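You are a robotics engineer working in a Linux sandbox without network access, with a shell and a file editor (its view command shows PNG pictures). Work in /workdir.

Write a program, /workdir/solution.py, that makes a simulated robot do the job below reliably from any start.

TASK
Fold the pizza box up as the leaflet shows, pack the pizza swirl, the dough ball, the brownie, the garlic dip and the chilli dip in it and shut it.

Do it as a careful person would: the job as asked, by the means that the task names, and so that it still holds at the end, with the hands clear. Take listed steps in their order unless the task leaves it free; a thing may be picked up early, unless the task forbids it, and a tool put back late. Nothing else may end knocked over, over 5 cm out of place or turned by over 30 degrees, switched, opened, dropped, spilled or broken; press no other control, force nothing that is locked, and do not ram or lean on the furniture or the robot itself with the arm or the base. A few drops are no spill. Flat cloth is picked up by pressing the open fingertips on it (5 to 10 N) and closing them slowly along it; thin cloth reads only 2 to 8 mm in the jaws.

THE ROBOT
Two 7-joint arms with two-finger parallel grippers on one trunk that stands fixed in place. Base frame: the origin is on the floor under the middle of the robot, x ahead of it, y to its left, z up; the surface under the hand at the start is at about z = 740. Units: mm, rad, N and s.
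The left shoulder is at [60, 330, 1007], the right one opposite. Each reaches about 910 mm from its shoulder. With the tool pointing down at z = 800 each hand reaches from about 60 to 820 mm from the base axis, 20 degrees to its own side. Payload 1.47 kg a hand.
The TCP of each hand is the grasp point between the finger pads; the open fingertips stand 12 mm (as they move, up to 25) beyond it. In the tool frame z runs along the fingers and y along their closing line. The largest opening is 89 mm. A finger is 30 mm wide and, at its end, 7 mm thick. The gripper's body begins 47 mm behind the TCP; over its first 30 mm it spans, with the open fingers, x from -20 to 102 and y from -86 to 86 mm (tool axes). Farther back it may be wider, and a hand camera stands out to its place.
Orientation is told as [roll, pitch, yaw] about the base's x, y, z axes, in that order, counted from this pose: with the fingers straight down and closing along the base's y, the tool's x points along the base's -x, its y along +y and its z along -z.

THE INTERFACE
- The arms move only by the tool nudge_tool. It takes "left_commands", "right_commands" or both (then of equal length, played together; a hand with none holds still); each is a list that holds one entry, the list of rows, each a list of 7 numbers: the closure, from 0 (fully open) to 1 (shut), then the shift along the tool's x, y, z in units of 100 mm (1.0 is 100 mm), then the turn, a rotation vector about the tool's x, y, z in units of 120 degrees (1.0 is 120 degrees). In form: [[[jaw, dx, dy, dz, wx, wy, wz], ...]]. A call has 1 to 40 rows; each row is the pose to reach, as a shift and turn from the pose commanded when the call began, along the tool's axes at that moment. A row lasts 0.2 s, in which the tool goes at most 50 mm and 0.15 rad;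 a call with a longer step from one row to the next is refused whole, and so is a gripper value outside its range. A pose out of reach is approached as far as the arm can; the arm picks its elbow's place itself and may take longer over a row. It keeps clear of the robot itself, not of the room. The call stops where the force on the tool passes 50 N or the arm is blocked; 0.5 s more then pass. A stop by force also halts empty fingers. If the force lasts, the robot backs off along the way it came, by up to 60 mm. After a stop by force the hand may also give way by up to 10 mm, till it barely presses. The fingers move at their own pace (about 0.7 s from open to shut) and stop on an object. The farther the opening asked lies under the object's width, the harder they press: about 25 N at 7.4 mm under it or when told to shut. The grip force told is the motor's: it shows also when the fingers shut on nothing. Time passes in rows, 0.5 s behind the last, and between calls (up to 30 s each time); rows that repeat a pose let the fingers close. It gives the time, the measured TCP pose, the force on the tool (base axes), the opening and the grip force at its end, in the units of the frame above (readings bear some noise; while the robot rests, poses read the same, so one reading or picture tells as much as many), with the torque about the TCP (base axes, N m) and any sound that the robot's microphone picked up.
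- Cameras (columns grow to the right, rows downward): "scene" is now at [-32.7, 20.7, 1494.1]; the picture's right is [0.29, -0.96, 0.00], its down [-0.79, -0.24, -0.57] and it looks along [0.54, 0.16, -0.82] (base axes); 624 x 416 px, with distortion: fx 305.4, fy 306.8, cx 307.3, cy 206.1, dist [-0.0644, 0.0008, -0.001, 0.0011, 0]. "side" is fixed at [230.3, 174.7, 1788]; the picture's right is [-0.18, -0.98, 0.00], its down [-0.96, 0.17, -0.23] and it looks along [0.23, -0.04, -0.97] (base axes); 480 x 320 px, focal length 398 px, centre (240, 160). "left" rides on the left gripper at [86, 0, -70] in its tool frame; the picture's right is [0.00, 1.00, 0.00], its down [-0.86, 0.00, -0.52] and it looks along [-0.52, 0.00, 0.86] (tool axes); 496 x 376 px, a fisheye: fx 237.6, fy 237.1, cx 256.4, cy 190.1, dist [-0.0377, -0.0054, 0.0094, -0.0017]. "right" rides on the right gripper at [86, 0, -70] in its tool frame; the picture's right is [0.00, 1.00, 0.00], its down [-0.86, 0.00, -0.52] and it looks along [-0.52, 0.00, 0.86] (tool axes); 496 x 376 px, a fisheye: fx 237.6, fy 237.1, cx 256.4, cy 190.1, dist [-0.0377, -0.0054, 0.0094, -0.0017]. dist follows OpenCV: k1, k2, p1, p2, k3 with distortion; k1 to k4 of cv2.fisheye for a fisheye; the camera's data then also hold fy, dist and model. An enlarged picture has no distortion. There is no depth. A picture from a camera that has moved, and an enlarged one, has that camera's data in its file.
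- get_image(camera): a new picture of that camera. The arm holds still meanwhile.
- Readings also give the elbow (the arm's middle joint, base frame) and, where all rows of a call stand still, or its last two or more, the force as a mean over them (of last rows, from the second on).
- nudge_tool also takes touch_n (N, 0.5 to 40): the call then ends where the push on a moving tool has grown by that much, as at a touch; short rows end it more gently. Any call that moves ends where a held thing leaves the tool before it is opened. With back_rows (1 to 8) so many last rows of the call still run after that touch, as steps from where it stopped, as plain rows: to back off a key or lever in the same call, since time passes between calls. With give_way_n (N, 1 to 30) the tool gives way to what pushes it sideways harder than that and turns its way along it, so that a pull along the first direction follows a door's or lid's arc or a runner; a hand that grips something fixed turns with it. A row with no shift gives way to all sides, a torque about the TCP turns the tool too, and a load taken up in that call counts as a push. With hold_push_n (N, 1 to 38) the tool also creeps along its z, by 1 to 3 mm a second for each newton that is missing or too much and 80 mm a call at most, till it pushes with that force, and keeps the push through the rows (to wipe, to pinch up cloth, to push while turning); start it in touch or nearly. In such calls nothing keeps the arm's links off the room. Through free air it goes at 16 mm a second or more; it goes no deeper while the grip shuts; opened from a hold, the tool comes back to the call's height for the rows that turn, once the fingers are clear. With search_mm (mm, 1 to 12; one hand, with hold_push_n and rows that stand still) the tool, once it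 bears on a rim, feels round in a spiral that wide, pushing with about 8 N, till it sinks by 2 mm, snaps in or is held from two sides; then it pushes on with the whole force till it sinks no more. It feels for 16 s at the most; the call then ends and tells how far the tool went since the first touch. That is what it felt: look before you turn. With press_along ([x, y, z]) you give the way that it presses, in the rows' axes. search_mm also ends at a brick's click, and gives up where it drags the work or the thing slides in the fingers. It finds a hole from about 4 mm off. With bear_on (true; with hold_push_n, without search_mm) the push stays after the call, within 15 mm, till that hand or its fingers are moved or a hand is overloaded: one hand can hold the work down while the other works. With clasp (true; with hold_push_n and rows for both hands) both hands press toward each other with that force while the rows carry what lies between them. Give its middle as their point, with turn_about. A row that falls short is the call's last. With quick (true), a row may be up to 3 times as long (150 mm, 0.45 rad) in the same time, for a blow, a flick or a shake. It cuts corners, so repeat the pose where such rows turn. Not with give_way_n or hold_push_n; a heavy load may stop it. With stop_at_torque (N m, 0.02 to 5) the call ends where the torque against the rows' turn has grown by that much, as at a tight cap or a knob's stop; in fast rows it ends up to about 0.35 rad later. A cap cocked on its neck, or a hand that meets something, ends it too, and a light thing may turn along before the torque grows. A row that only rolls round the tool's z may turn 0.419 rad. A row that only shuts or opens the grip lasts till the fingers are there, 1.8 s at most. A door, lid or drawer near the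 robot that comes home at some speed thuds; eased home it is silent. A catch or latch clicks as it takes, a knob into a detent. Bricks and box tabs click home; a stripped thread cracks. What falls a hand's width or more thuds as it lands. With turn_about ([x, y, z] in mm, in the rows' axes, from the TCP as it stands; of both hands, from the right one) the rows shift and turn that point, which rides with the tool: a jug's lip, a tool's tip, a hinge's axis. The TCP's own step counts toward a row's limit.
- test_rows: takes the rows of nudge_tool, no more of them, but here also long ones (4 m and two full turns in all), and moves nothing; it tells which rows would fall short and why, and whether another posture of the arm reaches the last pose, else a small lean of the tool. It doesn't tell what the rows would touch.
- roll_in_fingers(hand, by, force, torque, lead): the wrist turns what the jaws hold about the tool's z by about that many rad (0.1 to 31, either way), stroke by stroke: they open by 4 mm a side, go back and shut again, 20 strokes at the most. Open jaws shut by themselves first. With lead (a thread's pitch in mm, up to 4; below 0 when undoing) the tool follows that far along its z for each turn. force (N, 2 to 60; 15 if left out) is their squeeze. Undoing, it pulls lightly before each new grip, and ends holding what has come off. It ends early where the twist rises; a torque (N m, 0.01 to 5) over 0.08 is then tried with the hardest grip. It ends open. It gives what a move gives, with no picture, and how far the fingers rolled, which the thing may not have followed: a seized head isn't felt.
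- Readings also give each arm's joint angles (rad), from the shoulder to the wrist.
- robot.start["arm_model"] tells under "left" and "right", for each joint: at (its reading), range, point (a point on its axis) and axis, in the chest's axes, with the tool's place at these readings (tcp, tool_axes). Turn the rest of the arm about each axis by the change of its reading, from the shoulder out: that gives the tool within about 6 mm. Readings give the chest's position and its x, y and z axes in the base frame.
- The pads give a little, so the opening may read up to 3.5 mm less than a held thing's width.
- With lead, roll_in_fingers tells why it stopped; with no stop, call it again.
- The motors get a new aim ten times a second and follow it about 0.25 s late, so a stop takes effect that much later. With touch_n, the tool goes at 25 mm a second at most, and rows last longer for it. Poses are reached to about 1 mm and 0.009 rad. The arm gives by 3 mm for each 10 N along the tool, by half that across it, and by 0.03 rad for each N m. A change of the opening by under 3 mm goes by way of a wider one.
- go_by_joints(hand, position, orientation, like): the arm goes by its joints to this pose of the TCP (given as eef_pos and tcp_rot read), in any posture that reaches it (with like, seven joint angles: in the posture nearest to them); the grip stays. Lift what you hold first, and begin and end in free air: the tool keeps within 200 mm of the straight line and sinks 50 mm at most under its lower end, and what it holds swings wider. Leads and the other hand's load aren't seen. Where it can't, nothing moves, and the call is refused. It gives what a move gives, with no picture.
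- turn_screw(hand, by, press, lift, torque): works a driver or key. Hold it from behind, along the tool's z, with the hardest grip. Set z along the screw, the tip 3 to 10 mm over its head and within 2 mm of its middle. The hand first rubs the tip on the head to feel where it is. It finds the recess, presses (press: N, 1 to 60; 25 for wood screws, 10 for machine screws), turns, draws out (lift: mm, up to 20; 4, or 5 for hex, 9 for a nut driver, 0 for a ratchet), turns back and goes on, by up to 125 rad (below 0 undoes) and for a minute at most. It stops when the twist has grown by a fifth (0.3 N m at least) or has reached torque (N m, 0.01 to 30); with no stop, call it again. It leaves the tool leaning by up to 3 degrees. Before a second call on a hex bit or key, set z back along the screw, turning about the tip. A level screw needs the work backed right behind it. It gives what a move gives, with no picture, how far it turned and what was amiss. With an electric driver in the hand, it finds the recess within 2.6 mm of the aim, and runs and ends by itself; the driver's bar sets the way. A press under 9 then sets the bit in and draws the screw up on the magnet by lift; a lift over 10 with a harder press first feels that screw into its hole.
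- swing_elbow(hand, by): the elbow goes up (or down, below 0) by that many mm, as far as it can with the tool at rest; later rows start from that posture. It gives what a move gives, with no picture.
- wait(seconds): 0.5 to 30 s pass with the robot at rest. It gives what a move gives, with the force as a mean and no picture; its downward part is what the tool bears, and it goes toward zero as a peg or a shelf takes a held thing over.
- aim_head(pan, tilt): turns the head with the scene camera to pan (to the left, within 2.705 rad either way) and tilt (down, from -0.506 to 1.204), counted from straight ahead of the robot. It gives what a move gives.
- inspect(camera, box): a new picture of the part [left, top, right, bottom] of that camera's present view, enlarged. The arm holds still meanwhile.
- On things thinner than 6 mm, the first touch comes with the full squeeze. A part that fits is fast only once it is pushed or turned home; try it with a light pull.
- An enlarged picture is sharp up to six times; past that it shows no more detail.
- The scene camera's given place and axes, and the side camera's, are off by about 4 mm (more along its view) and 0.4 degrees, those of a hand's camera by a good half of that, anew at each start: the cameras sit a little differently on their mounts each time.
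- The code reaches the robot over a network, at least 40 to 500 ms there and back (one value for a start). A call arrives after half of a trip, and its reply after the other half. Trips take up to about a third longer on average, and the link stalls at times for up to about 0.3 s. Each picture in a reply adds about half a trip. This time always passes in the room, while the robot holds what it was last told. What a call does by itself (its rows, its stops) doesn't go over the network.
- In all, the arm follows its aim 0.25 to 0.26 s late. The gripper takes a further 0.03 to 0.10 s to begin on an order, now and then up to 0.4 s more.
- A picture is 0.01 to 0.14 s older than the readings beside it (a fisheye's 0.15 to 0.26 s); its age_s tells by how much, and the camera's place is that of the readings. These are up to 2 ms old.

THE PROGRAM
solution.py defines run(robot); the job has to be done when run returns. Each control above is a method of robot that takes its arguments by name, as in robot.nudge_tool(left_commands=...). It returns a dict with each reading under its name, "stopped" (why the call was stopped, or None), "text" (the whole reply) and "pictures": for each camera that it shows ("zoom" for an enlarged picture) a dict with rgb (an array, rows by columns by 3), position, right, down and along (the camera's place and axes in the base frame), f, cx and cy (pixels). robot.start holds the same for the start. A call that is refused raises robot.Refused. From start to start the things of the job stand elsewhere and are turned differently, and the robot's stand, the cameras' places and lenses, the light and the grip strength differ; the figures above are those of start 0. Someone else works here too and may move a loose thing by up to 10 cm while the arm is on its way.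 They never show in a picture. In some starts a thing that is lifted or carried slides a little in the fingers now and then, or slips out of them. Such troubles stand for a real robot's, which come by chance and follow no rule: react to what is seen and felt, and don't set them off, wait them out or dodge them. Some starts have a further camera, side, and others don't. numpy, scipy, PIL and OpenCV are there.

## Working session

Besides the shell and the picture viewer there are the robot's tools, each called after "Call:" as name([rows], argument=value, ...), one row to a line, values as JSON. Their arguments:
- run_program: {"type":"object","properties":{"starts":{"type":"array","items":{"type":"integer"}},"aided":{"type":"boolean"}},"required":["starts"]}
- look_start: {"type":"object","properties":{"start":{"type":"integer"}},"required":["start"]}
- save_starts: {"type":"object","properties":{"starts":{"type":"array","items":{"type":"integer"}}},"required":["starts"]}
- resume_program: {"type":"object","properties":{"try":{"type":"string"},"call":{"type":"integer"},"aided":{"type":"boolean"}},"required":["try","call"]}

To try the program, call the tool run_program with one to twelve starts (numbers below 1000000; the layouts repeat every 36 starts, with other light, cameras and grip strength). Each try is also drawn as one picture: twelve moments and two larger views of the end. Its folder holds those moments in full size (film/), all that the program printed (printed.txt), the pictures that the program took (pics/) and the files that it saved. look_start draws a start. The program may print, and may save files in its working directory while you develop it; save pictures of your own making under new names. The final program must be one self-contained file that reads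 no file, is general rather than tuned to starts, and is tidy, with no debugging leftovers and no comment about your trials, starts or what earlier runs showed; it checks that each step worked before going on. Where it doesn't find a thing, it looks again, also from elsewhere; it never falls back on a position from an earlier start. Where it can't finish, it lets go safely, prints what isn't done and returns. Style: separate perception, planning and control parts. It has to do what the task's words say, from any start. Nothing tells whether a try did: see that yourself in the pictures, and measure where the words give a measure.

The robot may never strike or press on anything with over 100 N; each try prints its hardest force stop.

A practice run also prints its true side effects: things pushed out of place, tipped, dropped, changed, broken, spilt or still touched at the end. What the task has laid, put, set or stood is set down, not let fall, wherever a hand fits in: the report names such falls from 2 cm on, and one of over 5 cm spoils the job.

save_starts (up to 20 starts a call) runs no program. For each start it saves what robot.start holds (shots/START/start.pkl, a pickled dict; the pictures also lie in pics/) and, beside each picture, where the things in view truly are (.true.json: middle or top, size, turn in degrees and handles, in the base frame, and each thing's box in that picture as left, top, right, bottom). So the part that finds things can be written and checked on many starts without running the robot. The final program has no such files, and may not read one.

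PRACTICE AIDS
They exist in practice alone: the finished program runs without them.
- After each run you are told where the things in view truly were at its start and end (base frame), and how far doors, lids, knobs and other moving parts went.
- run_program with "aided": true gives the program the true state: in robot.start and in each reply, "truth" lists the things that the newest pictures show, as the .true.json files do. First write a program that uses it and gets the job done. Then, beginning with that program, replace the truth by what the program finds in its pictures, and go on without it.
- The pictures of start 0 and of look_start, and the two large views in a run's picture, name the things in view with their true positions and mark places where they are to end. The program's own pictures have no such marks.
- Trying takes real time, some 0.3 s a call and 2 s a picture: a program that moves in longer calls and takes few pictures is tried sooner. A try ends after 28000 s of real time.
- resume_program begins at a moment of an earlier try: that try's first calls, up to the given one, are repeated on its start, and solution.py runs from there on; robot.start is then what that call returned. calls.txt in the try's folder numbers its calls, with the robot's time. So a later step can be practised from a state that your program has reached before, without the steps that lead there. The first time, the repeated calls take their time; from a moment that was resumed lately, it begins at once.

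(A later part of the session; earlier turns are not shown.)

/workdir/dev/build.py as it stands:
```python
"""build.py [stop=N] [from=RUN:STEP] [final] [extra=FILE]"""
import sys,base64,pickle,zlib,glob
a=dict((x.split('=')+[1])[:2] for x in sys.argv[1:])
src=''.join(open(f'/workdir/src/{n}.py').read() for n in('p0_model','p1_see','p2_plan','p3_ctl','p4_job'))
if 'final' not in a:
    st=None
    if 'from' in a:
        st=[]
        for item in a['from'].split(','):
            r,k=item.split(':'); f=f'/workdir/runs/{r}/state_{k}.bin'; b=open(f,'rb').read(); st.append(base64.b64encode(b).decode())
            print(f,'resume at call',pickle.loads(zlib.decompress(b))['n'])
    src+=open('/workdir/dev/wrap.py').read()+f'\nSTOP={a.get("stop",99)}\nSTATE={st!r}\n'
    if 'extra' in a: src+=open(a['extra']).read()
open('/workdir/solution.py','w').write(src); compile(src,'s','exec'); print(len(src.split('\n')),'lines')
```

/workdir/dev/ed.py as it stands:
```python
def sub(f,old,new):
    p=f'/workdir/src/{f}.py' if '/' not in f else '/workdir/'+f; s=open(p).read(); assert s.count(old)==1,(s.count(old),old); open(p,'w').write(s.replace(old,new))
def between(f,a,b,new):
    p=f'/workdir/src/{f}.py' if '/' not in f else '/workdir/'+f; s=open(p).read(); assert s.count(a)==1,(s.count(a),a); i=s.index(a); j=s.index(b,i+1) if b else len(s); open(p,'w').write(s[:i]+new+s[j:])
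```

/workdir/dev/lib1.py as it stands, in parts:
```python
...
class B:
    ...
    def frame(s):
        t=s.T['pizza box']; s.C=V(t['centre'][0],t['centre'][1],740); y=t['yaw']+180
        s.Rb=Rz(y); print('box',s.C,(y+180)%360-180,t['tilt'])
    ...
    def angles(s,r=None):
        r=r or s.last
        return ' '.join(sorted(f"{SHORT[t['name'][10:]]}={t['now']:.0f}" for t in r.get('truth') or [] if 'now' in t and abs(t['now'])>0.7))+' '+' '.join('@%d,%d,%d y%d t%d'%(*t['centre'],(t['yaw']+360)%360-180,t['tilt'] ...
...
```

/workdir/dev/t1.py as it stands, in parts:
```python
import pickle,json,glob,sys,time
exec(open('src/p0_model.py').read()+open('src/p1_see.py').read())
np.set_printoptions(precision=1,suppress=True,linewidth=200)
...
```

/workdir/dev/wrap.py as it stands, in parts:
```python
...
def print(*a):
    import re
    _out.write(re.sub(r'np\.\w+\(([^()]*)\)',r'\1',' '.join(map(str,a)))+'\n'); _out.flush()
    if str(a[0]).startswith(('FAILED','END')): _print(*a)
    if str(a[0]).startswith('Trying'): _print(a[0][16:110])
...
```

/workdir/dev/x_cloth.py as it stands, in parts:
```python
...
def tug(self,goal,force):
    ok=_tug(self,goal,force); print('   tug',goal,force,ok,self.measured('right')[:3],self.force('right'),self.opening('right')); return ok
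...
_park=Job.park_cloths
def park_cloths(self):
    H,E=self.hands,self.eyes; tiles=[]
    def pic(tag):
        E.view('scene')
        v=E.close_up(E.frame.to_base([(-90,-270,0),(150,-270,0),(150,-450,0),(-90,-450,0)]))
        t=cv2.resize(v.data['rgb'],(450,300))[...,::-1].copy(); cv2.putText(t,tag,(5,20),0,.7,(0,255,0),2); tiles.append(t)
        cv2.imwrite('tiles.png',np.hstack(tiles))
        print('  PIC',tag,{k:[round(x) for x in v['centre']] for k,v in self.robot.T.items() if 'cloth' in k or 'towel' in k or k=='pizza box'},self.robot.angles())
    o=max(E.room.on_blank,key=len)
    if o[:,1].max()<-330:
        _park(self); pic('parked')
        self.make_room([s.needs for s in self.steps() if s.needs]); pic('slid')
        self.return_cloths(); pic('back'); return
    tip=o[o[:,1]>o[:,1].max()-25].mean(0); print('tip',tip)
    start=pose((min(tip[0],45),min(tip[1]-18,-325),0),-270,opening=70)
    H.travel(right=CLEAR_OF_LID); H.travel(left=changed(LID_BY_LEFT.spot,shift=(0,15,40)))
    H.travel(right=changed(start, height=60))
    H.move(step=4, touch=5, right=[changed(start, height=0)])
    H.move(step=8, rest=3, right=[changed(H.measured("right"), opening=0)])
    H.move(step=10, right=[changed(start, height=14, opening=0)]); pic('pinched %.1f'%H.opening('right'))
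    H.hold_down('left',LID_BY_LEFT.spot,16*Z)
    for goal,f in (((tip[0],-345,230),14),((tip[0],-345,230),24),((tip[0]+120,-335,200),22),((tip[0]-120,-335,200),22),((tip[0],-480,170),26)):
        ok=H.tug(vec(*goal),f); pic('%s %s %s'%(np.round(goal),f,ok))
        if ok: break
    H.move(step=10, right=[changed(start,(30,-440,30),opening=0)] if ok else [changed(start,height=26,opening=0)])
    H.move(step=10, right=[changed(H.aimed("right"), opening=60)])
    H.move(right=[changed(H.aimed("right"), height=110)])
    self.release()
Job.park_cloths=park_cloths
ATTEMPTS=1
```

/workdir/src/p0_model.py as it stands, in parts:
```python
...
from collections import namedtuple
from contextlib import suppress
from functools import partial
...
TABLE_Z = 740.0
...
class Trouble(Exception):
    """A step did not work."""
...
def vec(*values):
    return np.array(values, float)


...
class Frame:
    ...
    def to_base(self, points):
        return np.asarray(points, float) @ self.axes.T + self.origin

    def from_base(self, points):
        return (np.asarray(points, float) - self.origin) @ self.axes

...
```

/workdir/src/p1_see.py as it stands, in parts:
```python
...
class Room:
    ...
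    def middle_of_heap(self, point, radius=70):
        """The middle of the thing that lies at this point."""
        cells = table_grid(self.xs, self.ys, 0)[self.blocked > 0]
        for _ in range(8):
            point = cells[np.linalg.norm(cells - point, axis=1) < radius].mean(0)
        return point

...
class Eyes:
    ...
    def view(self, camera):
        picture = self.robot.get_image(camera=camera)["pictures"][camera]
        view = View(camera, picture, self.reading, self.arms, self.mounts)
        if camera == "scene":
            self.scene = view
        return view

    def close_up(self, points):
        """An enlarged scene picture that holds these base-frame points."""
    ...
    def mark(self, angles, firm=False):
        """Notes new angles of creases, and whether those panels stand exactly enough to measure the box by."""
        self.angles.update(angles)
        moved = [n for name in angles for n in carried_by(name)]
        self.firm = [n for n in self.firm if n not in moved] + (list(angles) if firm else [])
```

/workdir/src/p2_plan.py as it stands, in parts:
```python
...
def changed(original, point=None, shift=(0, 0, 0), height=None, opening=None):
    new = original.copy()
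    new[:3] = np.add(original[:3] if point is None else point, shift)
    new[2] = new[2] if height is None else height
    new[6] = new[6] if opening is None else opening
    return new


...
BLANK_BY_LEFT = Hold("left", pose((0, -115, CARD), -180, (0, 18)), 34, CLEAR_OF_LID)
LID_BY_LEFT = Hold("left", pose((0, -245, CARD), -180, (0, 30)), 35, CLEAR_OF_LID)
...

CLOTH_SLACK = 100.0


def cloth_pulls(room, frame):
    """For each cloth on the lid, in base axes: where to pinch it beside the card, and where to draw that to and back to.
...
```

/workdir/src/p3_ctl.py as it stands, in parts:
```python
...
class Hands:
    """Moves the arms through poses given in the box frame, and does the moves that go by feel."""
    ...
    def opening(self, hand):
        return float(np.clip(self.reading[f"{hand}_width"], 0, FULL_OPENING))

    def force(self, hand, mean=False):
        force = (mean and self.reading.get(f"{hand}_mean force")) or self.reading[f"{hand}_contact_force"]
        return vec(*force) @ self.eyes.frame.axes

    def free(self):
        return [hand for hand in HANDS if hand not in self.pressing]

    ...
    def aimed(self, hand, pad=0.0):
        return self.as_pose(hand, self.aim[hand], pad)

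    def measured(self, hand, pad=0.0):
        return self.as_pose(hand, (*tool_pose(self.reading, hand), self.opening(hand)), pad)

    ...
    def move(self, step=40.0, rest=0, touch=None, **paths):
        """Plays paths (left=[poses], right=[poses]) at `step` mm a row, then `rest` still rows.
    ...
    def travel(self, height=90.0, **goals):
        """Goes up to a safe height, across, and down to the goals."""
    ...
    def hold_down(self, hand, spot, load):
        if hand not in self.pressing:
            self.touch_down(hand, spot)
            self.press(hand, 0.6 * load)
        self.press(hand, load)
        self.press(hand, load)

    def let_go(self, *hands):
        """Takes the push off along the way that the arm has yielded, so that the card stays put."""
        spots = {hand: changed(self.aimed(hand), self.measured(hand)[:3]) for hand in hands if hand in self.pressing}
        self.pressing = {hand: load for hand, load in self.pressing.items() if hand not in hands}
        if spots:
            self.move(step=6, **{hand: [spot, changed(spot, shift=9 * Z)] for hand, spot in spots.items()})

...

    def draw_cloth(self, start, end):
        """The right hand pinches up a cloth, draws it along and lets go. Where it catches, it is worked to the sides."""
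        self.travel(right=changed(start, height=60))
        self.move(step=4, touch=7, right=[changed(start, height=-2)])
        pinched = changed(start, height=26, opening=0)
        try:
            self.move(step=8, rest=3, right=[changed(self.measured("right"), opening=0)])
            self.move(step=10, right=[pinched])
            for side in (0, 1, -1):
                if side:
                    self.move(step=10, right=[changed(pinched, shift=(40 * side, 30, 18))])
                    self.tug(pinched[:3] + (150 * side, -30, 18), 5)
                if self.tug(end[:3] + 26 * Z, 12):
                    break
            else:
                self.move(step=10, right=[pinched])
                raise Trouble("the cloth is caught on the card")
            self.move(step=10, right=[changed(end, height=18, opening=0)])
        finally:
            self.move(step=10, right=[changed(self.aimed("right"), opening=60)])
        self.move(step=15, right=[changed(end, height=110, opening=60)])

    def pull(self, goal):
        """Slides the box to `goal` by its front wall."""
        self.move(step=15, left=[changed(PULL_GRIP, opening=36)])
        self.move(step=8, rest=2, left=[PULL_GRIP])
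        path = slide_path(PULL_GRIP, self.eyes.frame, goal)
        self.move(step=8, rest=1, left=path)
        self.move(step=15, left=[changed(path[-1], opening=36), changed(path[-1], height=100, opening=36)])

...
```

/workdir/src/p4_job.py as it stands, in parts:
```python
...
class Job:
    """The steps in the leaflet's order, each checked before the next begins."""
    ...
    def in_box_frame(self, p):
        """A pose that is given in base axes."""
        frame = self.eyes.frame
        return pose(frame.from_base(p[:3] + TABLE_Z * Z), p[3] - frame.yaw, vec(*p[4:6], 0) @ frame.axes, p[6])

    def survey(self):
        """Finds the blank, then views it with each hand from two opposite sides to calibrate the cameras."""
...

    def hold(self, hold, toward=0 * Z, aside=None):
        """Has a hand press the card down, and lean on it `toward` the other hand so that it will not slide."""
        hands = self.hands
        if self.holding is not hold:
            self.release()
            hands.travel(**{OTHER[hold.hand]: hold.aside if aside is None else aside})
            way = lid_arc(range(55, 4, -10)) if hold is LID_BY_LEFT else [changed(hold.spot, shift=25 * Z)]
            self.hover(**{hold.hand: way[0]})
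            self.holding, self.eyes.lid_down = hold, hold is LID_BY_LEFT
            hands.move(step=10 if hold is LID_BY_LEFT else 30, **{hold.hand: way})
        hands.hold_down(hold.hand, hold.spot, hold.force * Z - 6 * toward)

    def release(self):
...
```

```bash
cd /workdir && grep -n "class Room" -A135 src/p1_see.py
```

```text
229:class Room:
230-    """The table's near edge, the wall at its left end and what stands on it, seen while the blank lies flat."""
231-
232-    CELL = 4.0
233-
234-    def __init__(self, views, frame, tints):
235-        self.xs, self.ys = np.arange(80, 1000, self.CELL), np.arange(-600, 800, self.CELL)
236-        grid = table_grid(self.xs, self.ys, 0)
237-        depth = flat_depth(frame, grid)
238-        seen = [cv2.erode(v.sees(grid).astype(np.uint8), np.ones((3, 3))) > 0 for v in views]
239-        colours = [blur(v.colours(grid) - tints[v.camera], 0.8) for v in views]
240-        self.edge, self.slope = self.find_edge(seen, colours, depth, frame)
241-        self.wall = self.find_wall(views)
242-        plain, odd = np.zeros(depth.shape), np.zeros(depth.shape)
243-        for visible, colour in zip(seen, colours):
244-            table = np.hypot(colour[..., 0], colour[..., 1]) < 0.045
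245-            card = np.hypot(colour[..., 0] - 0.52, colour[..., 1] - 0.2) < 0.12
246-            between = (np.abs(colour[..., 1] - 0.385 * colour[..., 0]) < 0.03) & (colour[..., 0] < 0.6)
247-            usual = np.where(np.abs(depth) < 9, between, np.where(depth > 0, card, table))
248-            plain += visible & usual
249-            odd += visible & ~usual
250-        blocked = ((odd > 1.5 * plain) & (self.inland(grid) > 12)).astype(np.uint8)
251-        blocked = cv2.morphologyEx(blocked, cv2.MORPH_OPEN, np.ones((4, 4)))
252-        self.blocked = cv2.morphologyEx(blocked, cv2.MORPH_CLOSE, np.ones((7, 7)))
253-        count, things = cv2.connectedComponents(self.blocked * (depth > 3))
254-        self.on_blank = [frame.from_base(grid[things == i]) for i in range(1, count)]
255-        self.distance = self.CELL * (cv2.distanceTransform(1 - self.blocked, cv2.DIST_L2, 5)
256-                                     - cv2.distanceTransform(self.blocked, cv2.DIST_L2, 5))
257-
258-    def find_edge(self, seen, colours, depth, frame):
259-        """The farthest long line short of the blank's middle at which the picture turns from dark to light."""
260-        usable = [visible & (depth < -8) for visible in seen]
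261-        rise = sum(ok * np.clip(np.gradient(c[..., 2], axis=0), 0, 0.08) for ok, c in zip(usable, colours))
262-        rise = (rise / np.maximum(sum(usable), 1)).astype(np.float32)
263-        slopes, starts = np.linspace(-0.2, 0.2, 41), np.arange(100, frame.x - 20, 2.0)
264-        rows = (starts[:, None, None] + slopes[:, None] * self.ys - self.xs[0]) / self.CELL
265-        score = View.sample(rise, np.stack(np.broadcast_arrays(np.arange(len(self.ys)), rows), -1)).sum(-1)
266-        slope = np.argmax(score.max(0))
267-        line = score[:, slope]
268-        peaks = (line > 0.5 * line.max()) & (line >= np.roll(line, 1)) & (line >= np.roll(line, -1))
269-        return starts[peaks][-1], slopes[slope]
270-
271-    def find_wall(self, views):
272-        """The y of the wall's foot: the farthest dark line that the left hand sees; far off if there is none."""
273-        ys = np.arange(400, 900, 2.0)
274-        grid = table_grid(self.edge + np.arange(30, 500, 8.0), ys, 0)
275-        dips = []
276-        for view in (v for v in views if v.camera == "left"):
277-            hidden = ~view.sees(grid)
278-            light = np.ma.median(np.ma.array(view.colours(grid)[..., 2], mask=hidden | (hidden.mean(0) > 0.7)), axis=0)
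279-            dips.append(np.minimum(light[:-36], light[36:]) - light[18:-18])
280-        dip = np.ma.mean(np.ma.stack(dips), axis=0).filled(0)
281-        peaks = (dip > max(0.1, 0.6 * dip.max())) & (dip == maximum_filter1d(dip, 25))
282-        return ys[18:-18][peaks][-1] + 4 if peaks.any() else ys[-1]
283-
284-    def inland(self, points):
285-        """How far points lie beyond the table's near edge."""
286-        return points[..., 0] - self.edge - self.slope * points[..., 1]
287-
288-    def middle_of_heap(self, point, radius=70):
289-        """The middle of the thing that lies at this point."""
290-        cells = table_grid(self.xs, self.ys, 0)[self.blocked > 0]
291-        for _ in range(8):
292-            point = cells[np.linalg.norm(cells - point, axis=1) < radius].mean(0)
293-        return point
294-
295-    def clearance(self, points):
296-        """How far points lie from the nearest thing on the table."""
297-        i = np.clip(np.round((points[..., 0] - self.xs[0]) / self.CELL).astype(int), 0, len(self.xs) - 1)
298-        j = np.clip(np.round((points[..., 1] - self.ys[0]) / self.CELL).astype(int), 0, len(self.ys) - 1)
299-        return self.distance[i, j]
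300-
301-
302-Sighting = namedtuple("Sighting", "point yaw score")
303-
304-
305-def food_likeness(name, colour, cell):
306-    """How much each pixel looks like the top of this food, or like the rim of this dip."""
307-    if name in ("pizza swirl", "dough ball"):
308-        colour = blur(colour, 2 / cell)
309-    warm, red, light = np.moveaxis(colour, -1, 0)
310-    redder_than_card = red - 0.385 * warm
311-    if name == "pizza swirl":
312-        return ramp(warm, 0.62, 0.85) * ramp(red, 0.28, 0.36)
313-    if name == "dough ball":
314-        return ramp(warm, 0.54, 0.66) * ramp(redder_than_card, 0.025, -0.005) * ramp(red, 0.17, 0.21)
315-    if name == "brownie":
316-        dark, on_card = ramp(light - blur(light, 40 / cell), -0.15, -0.4), ramp(blur(warm, 40 / cell), 0.3, 0.4)
317-        return ramp(redder_than_card, 0.03, 0.07) * np.maximum(dark, on_card * ramp(redder_than_card, 0.4, 0.3))
318-    return ramp(-red, 0.02, 0.14) if name == "garlic dip" else ramp(redder_than_card, 0.06, 0.2)
319-
320-
321-def food_pattern(name, yaw, cell):
322-    """A filter that adds up what belongs to the food and takes off what lies beside it."""
323-    food = FOODS[name]
324-    x, y = cell * np.mgrid[-int(44 / cell):int(44 / cell) + 1, -int(44 / cell):int(44 / cell) + 1]
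325-    beyond = np.hypot(x, y) - food.length / 2
326-    if name == "brownie":
327-        beyond = np.maximum(abs(x * cos(yaw) + y * sin(yaw)) - food.length / 2,
328-                            abs(y * cos(yaw) - x * sin(yaw)) - food.width / 2)
329-    own = ramp(beyond, 0, -2) * (ramp(beyond, -7, -5) if "dip" in name else 1)
330-    beside = ramp(beyond, -1, 1) * (beyond < 8) + ((beyond < -9) if "dip" in name else 0)
331-    return (own / own.sum() - beside / beside.sum()).astype(np.float32)
332-
333-
334-def find_food(views, tints, name, around, radius, ground=BOARD):
335-    """The best sighting of a food within `radius` of a base-frame point, or None."""
336-    cell, food = 1.0 if radius < 100 else 2.0, FOODS[name]
337-    xs, ys = (c + np.arange(-radius - 45, radius + 46, cell) for c in around[:2])
338-    grid = table_grid(xs, ys, ground + food.height * (1 if "dip" in name else 0.55))
339-    likeness, weight = 0, 1e-6
340-    for view in views:
341-        sharpness = view.sees(grid) * view.pixels_per_mm(grid) ** 2
342-        likeness = likeness + sharpness * food_likeness(name, view.colours(grid) - tints[view.camera], cell)
343-        weight = weight + sharpness
344-    likeness = (likeness / weight).astype(np.float32)
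345-    best = None
346-    for yaw in (range(0, 180, 3 if radius < 100 else 15) if name == "brownie" else [0]):
347-        score = cv2.filter2D(likeness, -1, food_pattern(name, yaw, cell), borderType=cv2.BORDER_CONSTANT)
348-        score[np.hypot(grid[..., 0] - around[0], grid[..., 1] - around[1]) > radius] = 0
349-        i, j = np.unravel_index(np.argmax(score), score.shape)
350-        if score[i, j] > (best.score if best else 0.42):
351-            best = Sighting(grid[i, j], yaw, score[i, j])
352-    return best
353-
354-
355-class Eyes:
356-    """Takes the pictures and keeps track of the box: its pose and the angles of its creases."""
357-
358-    def __init__(self, robot, arms):
359-        self.robot, self.arms, self.reading = robot, arms, robot.start
360-        self.mounts = {camera: np.zeros(6) for camera in ("scene",) + HANDS}
361-        self.frame, self.angles, self.firm, self.lid_down = Frame(450, 100, 0), {}, list(PANELS), False
362-        self.tints, self.room, self.scene = {}, None, None
363-
364-    def view(self, camera):
```

```bash
cd /workdir && ls runs | tail -12; for r in runs/077*; do echo $r; cat $r/out.txt | cut -c1-260; done
```

```text
074_start98
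075_start13
075_start27
075_start32
075_start93
076_start13
076_start27
076_start32
076_start57
076_start93
077_start13
077_start32
runs/077_start13
== 0 find the blank (call 0, t=0, real 0)
   survey True [413.3  50.6 -13.1] (602.0, 188.0, [259, 26]) {}
== 1 get the cloth off the blank (call 16, t=14, real 28)
tip [  28.6 -333.1    0. ]
  PIC pinched 7.8 {'pizza box': [414, 52, 741], 'yellow cloth': [321, -351, 759], 'red-striped towel': [490, -320, 759]} Nw=1
   tug [  28.6 -345.   230. ] 14 True [  28.9 -344.9  219.1] [0.1 0.2 0. ] 3.2
  PIC [  29. -345.  230.] 14 True {'pizza box': [425, 49, 742], 'yellow cloth': [361, -324, 891], 'red-striped towel': [488, -320, 756]} Nbe=1 k1=-1 k3=28 Fw=8 Nw=1
END t=91 k2=1 k3=28 Fw=2 Nw=1
runs/077_start32
== 0 find the blank (call 0, t=0, real 0)
   survey True [482.5 163.2  -3. ] (702.0, 192.0, [15, 465]) {}
== 1 get the cloth off the blank (call 16, t=12, real 27)
tip [  63.1 -296.9    0. ]
  PIC pinched 3.6 {'pizza box': [480, 164, 742], 'red-striped towel': [490, -216, 759], 'yellow cloth': [318, -254, 760]} 
   tug [  63.1 -345.   230. ] 14 False [  46.6 -329.8   35.9] [  2.7  -2.6 -14.6] 3.6
  PIC [  63. -345.  230.] 14 False {'pizza box': [479, 166, 742], 'red-striped towel': [488, -215, 771], 'yellow cloth': [318, -254, 760]} k2=5 k3=13
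   tug [  63.1 -345.   230. ] 24 True [  61.7 -343.3  213.9] [ -0.7   1.8 -16.4] 2.9
  PIC [  63. -345.  230.] 24 True {'pizza box': [488, 153, 742], 'red-striped towel': [505, -212, 855], 'yellow cloth': [318, -254, 760]} k2=9 k3=13
END t=85 k3=21
```

```bash
cd /workdir && cat > /tmp/ed1.py <<'EOF'
exec(open('/workdir/dev/ed.py').read())
between('p3_ctl','    def draw_cloth(self, start, end):','    def pull(self, goal):','''    def pluck(self, top):
        """The right hand rises to a point as fast as the left hand's load allows. Tells whether what it holds hangs free."""
        for _ in range(24):
            way = top - self.aimed("right")[:3]
            share = max(1.2 * (45 - np.linalg.norm(self.force("left"))), 2) / np.linalg.norm(way)
            self.move(step=8, right=[changed(self.aimed("right"), shift=way * min(share, 1))])
            if share >= 1:
                break
        return np.linalg.norm(self.force("right")) < 4

    @contextmanager
    def pinching(self, spot):
        """The right hand pinches up a cloth; afterwards it lowers it where it then is, and lets go."""
        self.travel(right=changed(spot, height=60))
        self.move(step=4, touch=7, right=[changed(spot, height=-2)])
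        try:
            self.move(step=8, rest=3, right=[changed(self.measured("right"), opening=0)])
            self.move(step=10, right=[changed(spot, height=CLOTH_HEIGHT, opening=0)])
            yield
        finally:
            down = changed(self.measured("right"), height=18, opening=0)
            with suppress(Trouble):
                self.move(step=12, right=[down])
            self.move(step=10, right=[changed(self.aimed("right"), opening=60)])
            self.move(step=15, right=[changed(down, height=110, opening=60)])

''')
between('p4_job','    def park_cloths(self):','    def hold(self, hold','''    def park_cloths(self):
        """Holds the blank and draws off it what cloth lies on its lid."""
        hands, eyes = self.hands, self.eyes
        if self.attempt:
            self.survey()
        for _ in range(3):
            pulls = cloth_pulls(eyes.room, eyes.frame)
            if not pulls:
                return
            self.hold(BLANK_BY_LEFT)
            start, end = map(self.in_box_frame, pulls[0][:2])
            with hands.pinching(start):
                if not hands.tug(end[:3] + CLOTH_HEIGHT * Z, 12):
                    self.pluck_cloth(start, end)
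            self.parked.append(pulls[0][1:])
            self.release()
            self.survey()
        raise Trouble("a cloth still lies on the lid")

    def pluck_cloth(self, start, end):
        """Frees a pinched cloth that is caught on the card: the left hand keeps the lid down while the right rises."""
        hands, spot = self.hands, LID_BY_LEFT.spot
        hands.move(step=10, right=[changed(start, height=CLOTH_HEIGHT, opening=0)])
        hands.let_go("left")
        hands.travel(40, left=changed(spot, shift=(0, 15, 40)))
        hands.hold_down("left", spot, 16 * Z)
        self.eyes.mark({"flap": 20})
        if not hands.pluck(vec(start[0], -360, HANGING_HEIGHT)):
            hands.move(step=15, right=[changed(start, height=CLOTH_HEIGHT, opening=0)])
            raise Trouble("the cloth is caught on the card")
        hands.move(step=20, right=[changed(end, height=HANGING_HEIGHT, opening=0)])

    def return_cloths(self):
        while self.parked:
            start, end = map(self.in_box_frame, self.parked[-1])
            with self.hands.pinching(start):
                if not self.hands.tug(end[:3] + CLOTH_HEIGHT * Z, 12):
                    raise Trouble("the cloth does not come along")
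            self.parked.pop()

''')
sub('p2_plan','CLOTH_SLACK = 100.0\n','CLOTH_SLACK = 100.0\nCLOTH_HEIGHT = 26.0\nHANGING_HEIGHT = 330.0\n')
sub('p0_model','from contextlib import suppress','from contextlib import contextmanager, suppress')
EOF
python /tmp/ed1.py; cat dev/ed.py; grep -n "class Eyes" -A125 src/p1_see.py
```

```text
def sub(f,old,new):
    p=f'/workdir/src/{f}.py' if '/' not in f else '/workdir/'+f; s=open(p).read(); assert s.count(old)==1,(s.count(old),old); open(p,'w').write(s.replace(old,new))
def between(f,a,b,new):
    p=f'/workdir/src/{f}.py' if '/' not in f else '/workdir/'+f; s=open(p).read(); assert s.count(a)==1,(s.count(a),a); i=s.index(a); j=s.index(b,i+1) if b else len(s); open(p,'w').write(s[:i]+new+s[j:])
355:class Eyes:
356-    """Takes the pictures and keeps track of the box: its pose and the angles of its creases."""
357-
358-    def __init__(self, robot, arms):
359-        self.robot, self.arms, self.reading = robot, arms, robot.start
360-        self.mounts = {camera: np.zeros(6) for camera in ("scene",) + HANDS}
361-        self.frame, self.angles, self.firm, self.lid_down = Frame(450, 100, 0), {}, list(PANELS), False
362-        self.tints, self.room, self.scene = {}, None, None
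363-
364-    def view(self, camera):
365-        picture = self.robot.get_image(camera=camera)["pictures"][camera]
366-        view = View(camera, picture, self.reading, self.arms, self.mounts)
367-        if camera == "scene":
368-            self.scene = view
369-        return view
370-
371-    def close_up(self, points):
372-        """An enlarged scene picture that holds these base-frame points."""
373-        size = np.array(self.scene.rgb.shape[1::-1])
374-        pixels = self.scene.project(points)
375-        half = size / 2 * np.clip(np.max(np.ptp(pixels, axis=0) / size) * 1.15, 0.17, 1)
376-        middle = np.clip((pixels.min(0) + pixels.max(0)) / 2, half, size - half)
377-        reply = self.robot.inspect(camera="scene", box=[int(v) for v in np.r_[middle - half, middle + half]])
378-        return View("scene", reply["pictures"]["zoom"], self.reading, self.arms, self.mounts)
379-
380-    def model(self):
381-        """The creases' angles and the panels that can be measured by. Pressing the lid flat may tip the tray up."""
382-        if self.lid_down and "back wall" in self.angles:
383-            return {**self.angles, "back wall": 0, "lid": 0}, [n for n in carried_by("lid") if n == "lid" or n not in self.angles]
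384-        return self.angles, self.firm
385-
386-    def box_views(self, hands=HANDS):
387-        angles, firm = self.model()
388-        outline = np.concatenate([placed(folded(angles), name, PANELS[name].rim) for name in firm])
389-        return [self.close_up(self.frame.to_base(outline))] + [self.view(hand) for hand in hands]
390-
391-    def find_blank(self):
392-        """Searches the table for the flat blank; tells whether it was found."""
393-        views = [self.view(camera) for camera in self.mounts]
394-        guess = search_box(views, {}, self.frame, np.arange(-88, 89, 4), 360)
395-        frame = fit_box(views, {}, self.firm, guess, calibrate=True)
396-        self.frame = frame or self.frame
397-        return views if frame else None
398-
399-    def calibrate(self, views):
400-        """Fits the cameras' mounts to pictures of the flat blank, and maps the table around it."""
401-        frame = fit_box(views, {}, self.firm, self.frame, calibrate=True)
402-        if frame:
403-            self.frame, self.tints = frame, table_tints(views, frame)
404-            self.room = Room(views, frame, self.tints)
405-        return frame is not None
406-
407-    def locate(self, cameras=HANDS, held=False):
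408-        """Measures the box's pose anew and gives the pictures.
409-
410-        A box that is held down keeps its pose if too little of it shows. A free one is searched for; None if in vain.
411-        """
412-        views = self.box_views(cameras)
413-        frame = fit_box(views, *self.model(), self.frame)
414-        if held and (frame is None or frame.gap(self.frame) > 25):
415-            return views
416-        if frame is None:
417-            wide = [self.view("scene")] + views[1:]
418-            guess = search_box(wide, self.angles, self.frame, self.frame.yaw + np.arange(-42, 43, 3), 140)
419-            frame = fit_box(wide, self.angles, self.firm, guess)
420-        self.frame = frame or self.frame
421-        return views if frame else None
422-
423-    def angle_range(self, views, name, lowest=0, highest=130):
424-        """The least and the greatest angle at which the pictures allow a panel to stand."""
425-        allowed = possible_angles(views, self.frame, self.model()[0], name, np.arange(lowest, highest + 1, 2))
426-        return allowed.min(), allowed.max()
427-
428-    def mark(self, angles, firm=False):
429-        """Notes new angles of creases, and whether those panels stand exactly enough to measure the box by."""
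430-        self.angles.update(angles)
431-        moved = [n for name in angles for n in carried_by(name)]
432-        self.firm = [n for n in self.firm if n not in moved] + (list(angles) if firm else [])
```

```bash
cd /workdir && for r in runs/076*; do echo $r; cat $r/out.txt | grep -v "look#" | cut -c1-200 | head -30; done; grep -n "cloth\|towel" -A12 start0/pics/000_scene.true.json 2>/dev/null | head -40; ls shots | head -50 | tr '\n' ' '
```

```text
runs/076_start13
== 0 find the blank (call 0, t=0, real 0)
   survey True [413.3  50.6 -13.1] (602.0, 188.0, [257, 26]) {}
== 1 get the cloth off the blank (call 16, t=14, real 35)
tip [  28.6 -333.1    0. ]
   !! 19 >hold>hover>travel>mind_elbows right hand out of reach, approached as far as the arm can: row 1
FAILED call 30 Trouble('stopped in row 10 (left hand): the force on the tool passed its limit at 50 N (the readings are from after the stop); the commanded pose is now the measured one') @ perform:145
runs/076_start27
== 0 find the blank (call 0, t=0, real 0)
   survey True [467.7 180.8  25.2] (702.0, 288.0, [130]) {}
== 1 get the cloth off the blank (call 16, t=12, real 27)
   tug [ -29.4 -554.6   26. ] 12 True [ -30.1 -538.7   26.1] [ 0.9  0.5 -0.3] 4.1
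   survey True [468.3 180.6  25.1] (700.0, 288.0, []) {'red-striped towel': [656, -343, 758], 'yellow cloth': [418, -254, 760]}
  PIC parked {'pizza box': [469, 180, 742], 'red-striped towel': [656, -343, 758], 'yellow cloth': [418, -254, 760]} 
  PIC slid {'pizza box': [414, 36, 742], 'red-striped towel': [656, -343, 758], 'yellow cloth': [418, -254, 760]} f2=1
   tug [ 207.6 -271.1   26. ] 12 True [ 216.  -289.7   26.2] [ 0.4 -0.1 -0.4] 6.6
  PIC back {'pizza box': [414, 36, 742], 'red-striped towel': [617, -238, 757], 'yellow cloth': [418, -254, 760]} f2=1
END t=156 f2=1
runs/076_start32
== 0 find the blank (call 0, t=0, real 0)
   survey True [482.5 163.2  -3. ] (704.0, 192.0, [15, 465]) {}
== 1 get the cloth off the blank (call 16, t=13, real 27)
tip [  63.1 -296.9    0. ]
FAILED call 29 Trouble('stopped in row 9 (left hand): the force on the tool passed its limit at 50 N (the readings are from after the stop); the commanded pose is now the measured one') @ perform:1458
runs/076_start57
== 0 find the blank (call 0, t=0, real 0)
   survey True [412.1 178.7  22.5] (702.0, 236.0, [175]) {}
== 1 get the cloth off the blank (call 16, t=16, real 35)
   tug [   6.1 -553.3   26. ] 12 True [   5.8 -538.5   26.2] [ 0.   0.3 -0.2] 4.6
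   survey True [411.8 176.4  23. ] (700.0, 240.0, []) {'red-striped towel': [602, -319, 756], 'yellow cloth': [368, -254, 760]}
  PIC parked {'pizza box': [412, 176, 742], 'red-striped towel': [602, -319, 756], 'yellow cloth': [368, -254, 760]} 
  PIC slid {'pizza box': [432, 35, 742], 'red-striped towel': [602, -319, 756], 'yellow cloth': [368, -254, 760]} f2=1
   tug [ 202.7 -224.1   26. ] 12 True [ 213.8 -240.1   26.6] [ 0.4 -0.2  0.9] 6.9
  PIC back {'pizza box': [432, 35, 742], 'red-striped towel': [581, -212, 756], 'yellow cloth': [368, -254, 760]} f2=1
END t=183 f2=1
runs/076_start93
== 0 find the blank (call 0, t=0, real 0)
   survey True [412.8 179.   22.4] (702.0, 240.0, [175]) {}
== 1 get the cloth off the blank (call 16, t=16, real 35)
   tug [   2.2 -552.5   26. ] 12 True [   1.6 -534.4   26.1] [ 0.2  0.1 -0.9] 3.9
   survey True [412.6 179.   22.4] (700.0, 240.0, []) {'red-striped towel': [599, -322, 756], 'yellow cloth': [368, -254, 760]}
  PIC parked {'pizza box': [412, 179, 741], 'red-striped towel': [599, -322, 756], 'yellow cloth': [368, -254, 760]} 
FAILED call 72 Trouble('stopped in row 31 (right hand): the force on the tool passed its limit at 50 N (the readings are from after the stop); the commanded pose is now the measured one') @ perform:14
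0 1 10 11 12 13 14 15 16 17 18 19 2 20 21 22 23 24 25 26 27 28 29 3 30 31 32 33 34 35 4 5 6 7 8 9 
```

```bash
cd /workdir && cat > dev/x_cloth.py <<'EOF'

_tug=Hands.tug
def tug(self,goal,force):
    ok=_tug(self,goal,force); print('   tug',goal,force,ok,self.measured('right')[:3],self.force('right'),self.opening('right')); return ok
Hands.tug=tug
_pluck=Hands.pluck
def pluck(self,goal):
    ok=_pluck(self,goal); print('   pluck',goal,ok,self.measured('right')[:3],self.force('right'),self.opening('right')); return ok
Hands.pluck=pluck
_park=Job.park_cloths
def park_cloths(self):
    H,E=self.hands,self.eyes; tiles=[]
    def pic(tag):
        E.view('scene')
        v=E.close_up(E.frame.to_base([(-120,-270,0),(170,-270,0),(170,-620,0),(-120,-620,0)]))
        t=cv2.resize(v.data['rgb'],(450,300))[...,::-1].copy(); cv2.putText(t,tag,(5,20),0,.7,(0,255,0),2); tiles.append(t)
        cv2.imwrite('tiles.png',np.hstack(tiles)); E.view('right')
        print('  PIC',tag,{k:E.frame.from_base(vec(*v['centre'])).round() for k,v in self.robot.T.items() if 'cloth' in k or 'towel' in k},self.robot.angles())
    pulls=cloth_pulls(E.room,E.frame)
    mid=E.room.middle_of_heap(pulls[0][0][:3]+TABLE_Z*Z)
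    print('pull',[self.in_box_frame(p)[:3] for p in pulls[0]],'mid',E.frame.from_base(mid))
    pic('start')
    _park(self); pic('parked')
    self.return_cloths(); pic('back')
Job.park_cloths=park_cloths
ATTEMPTS=1
EOF
grep -n "def table_grid" -A5 src/*.py; python dev/build.py stop=2 extra=dev/x_cloth.py
```

```text
src/p1_see.py:93:def table_grid(xs, ys, height):
src/p1_see.py-94-    """Base-frame points of a level grid; rows run along x."""
src/p1_see.py-95-    return np.stack(np.broadcast_arrays(xs[:, None], ys[None, :], TABLE_Z + height), -1).astype(float)
src/p1_see.py-96-
src/p1_see.py-97-
src/p1_see.py-98-def search_box(views, angles, guess, yaws, radius):
1998 lines
```

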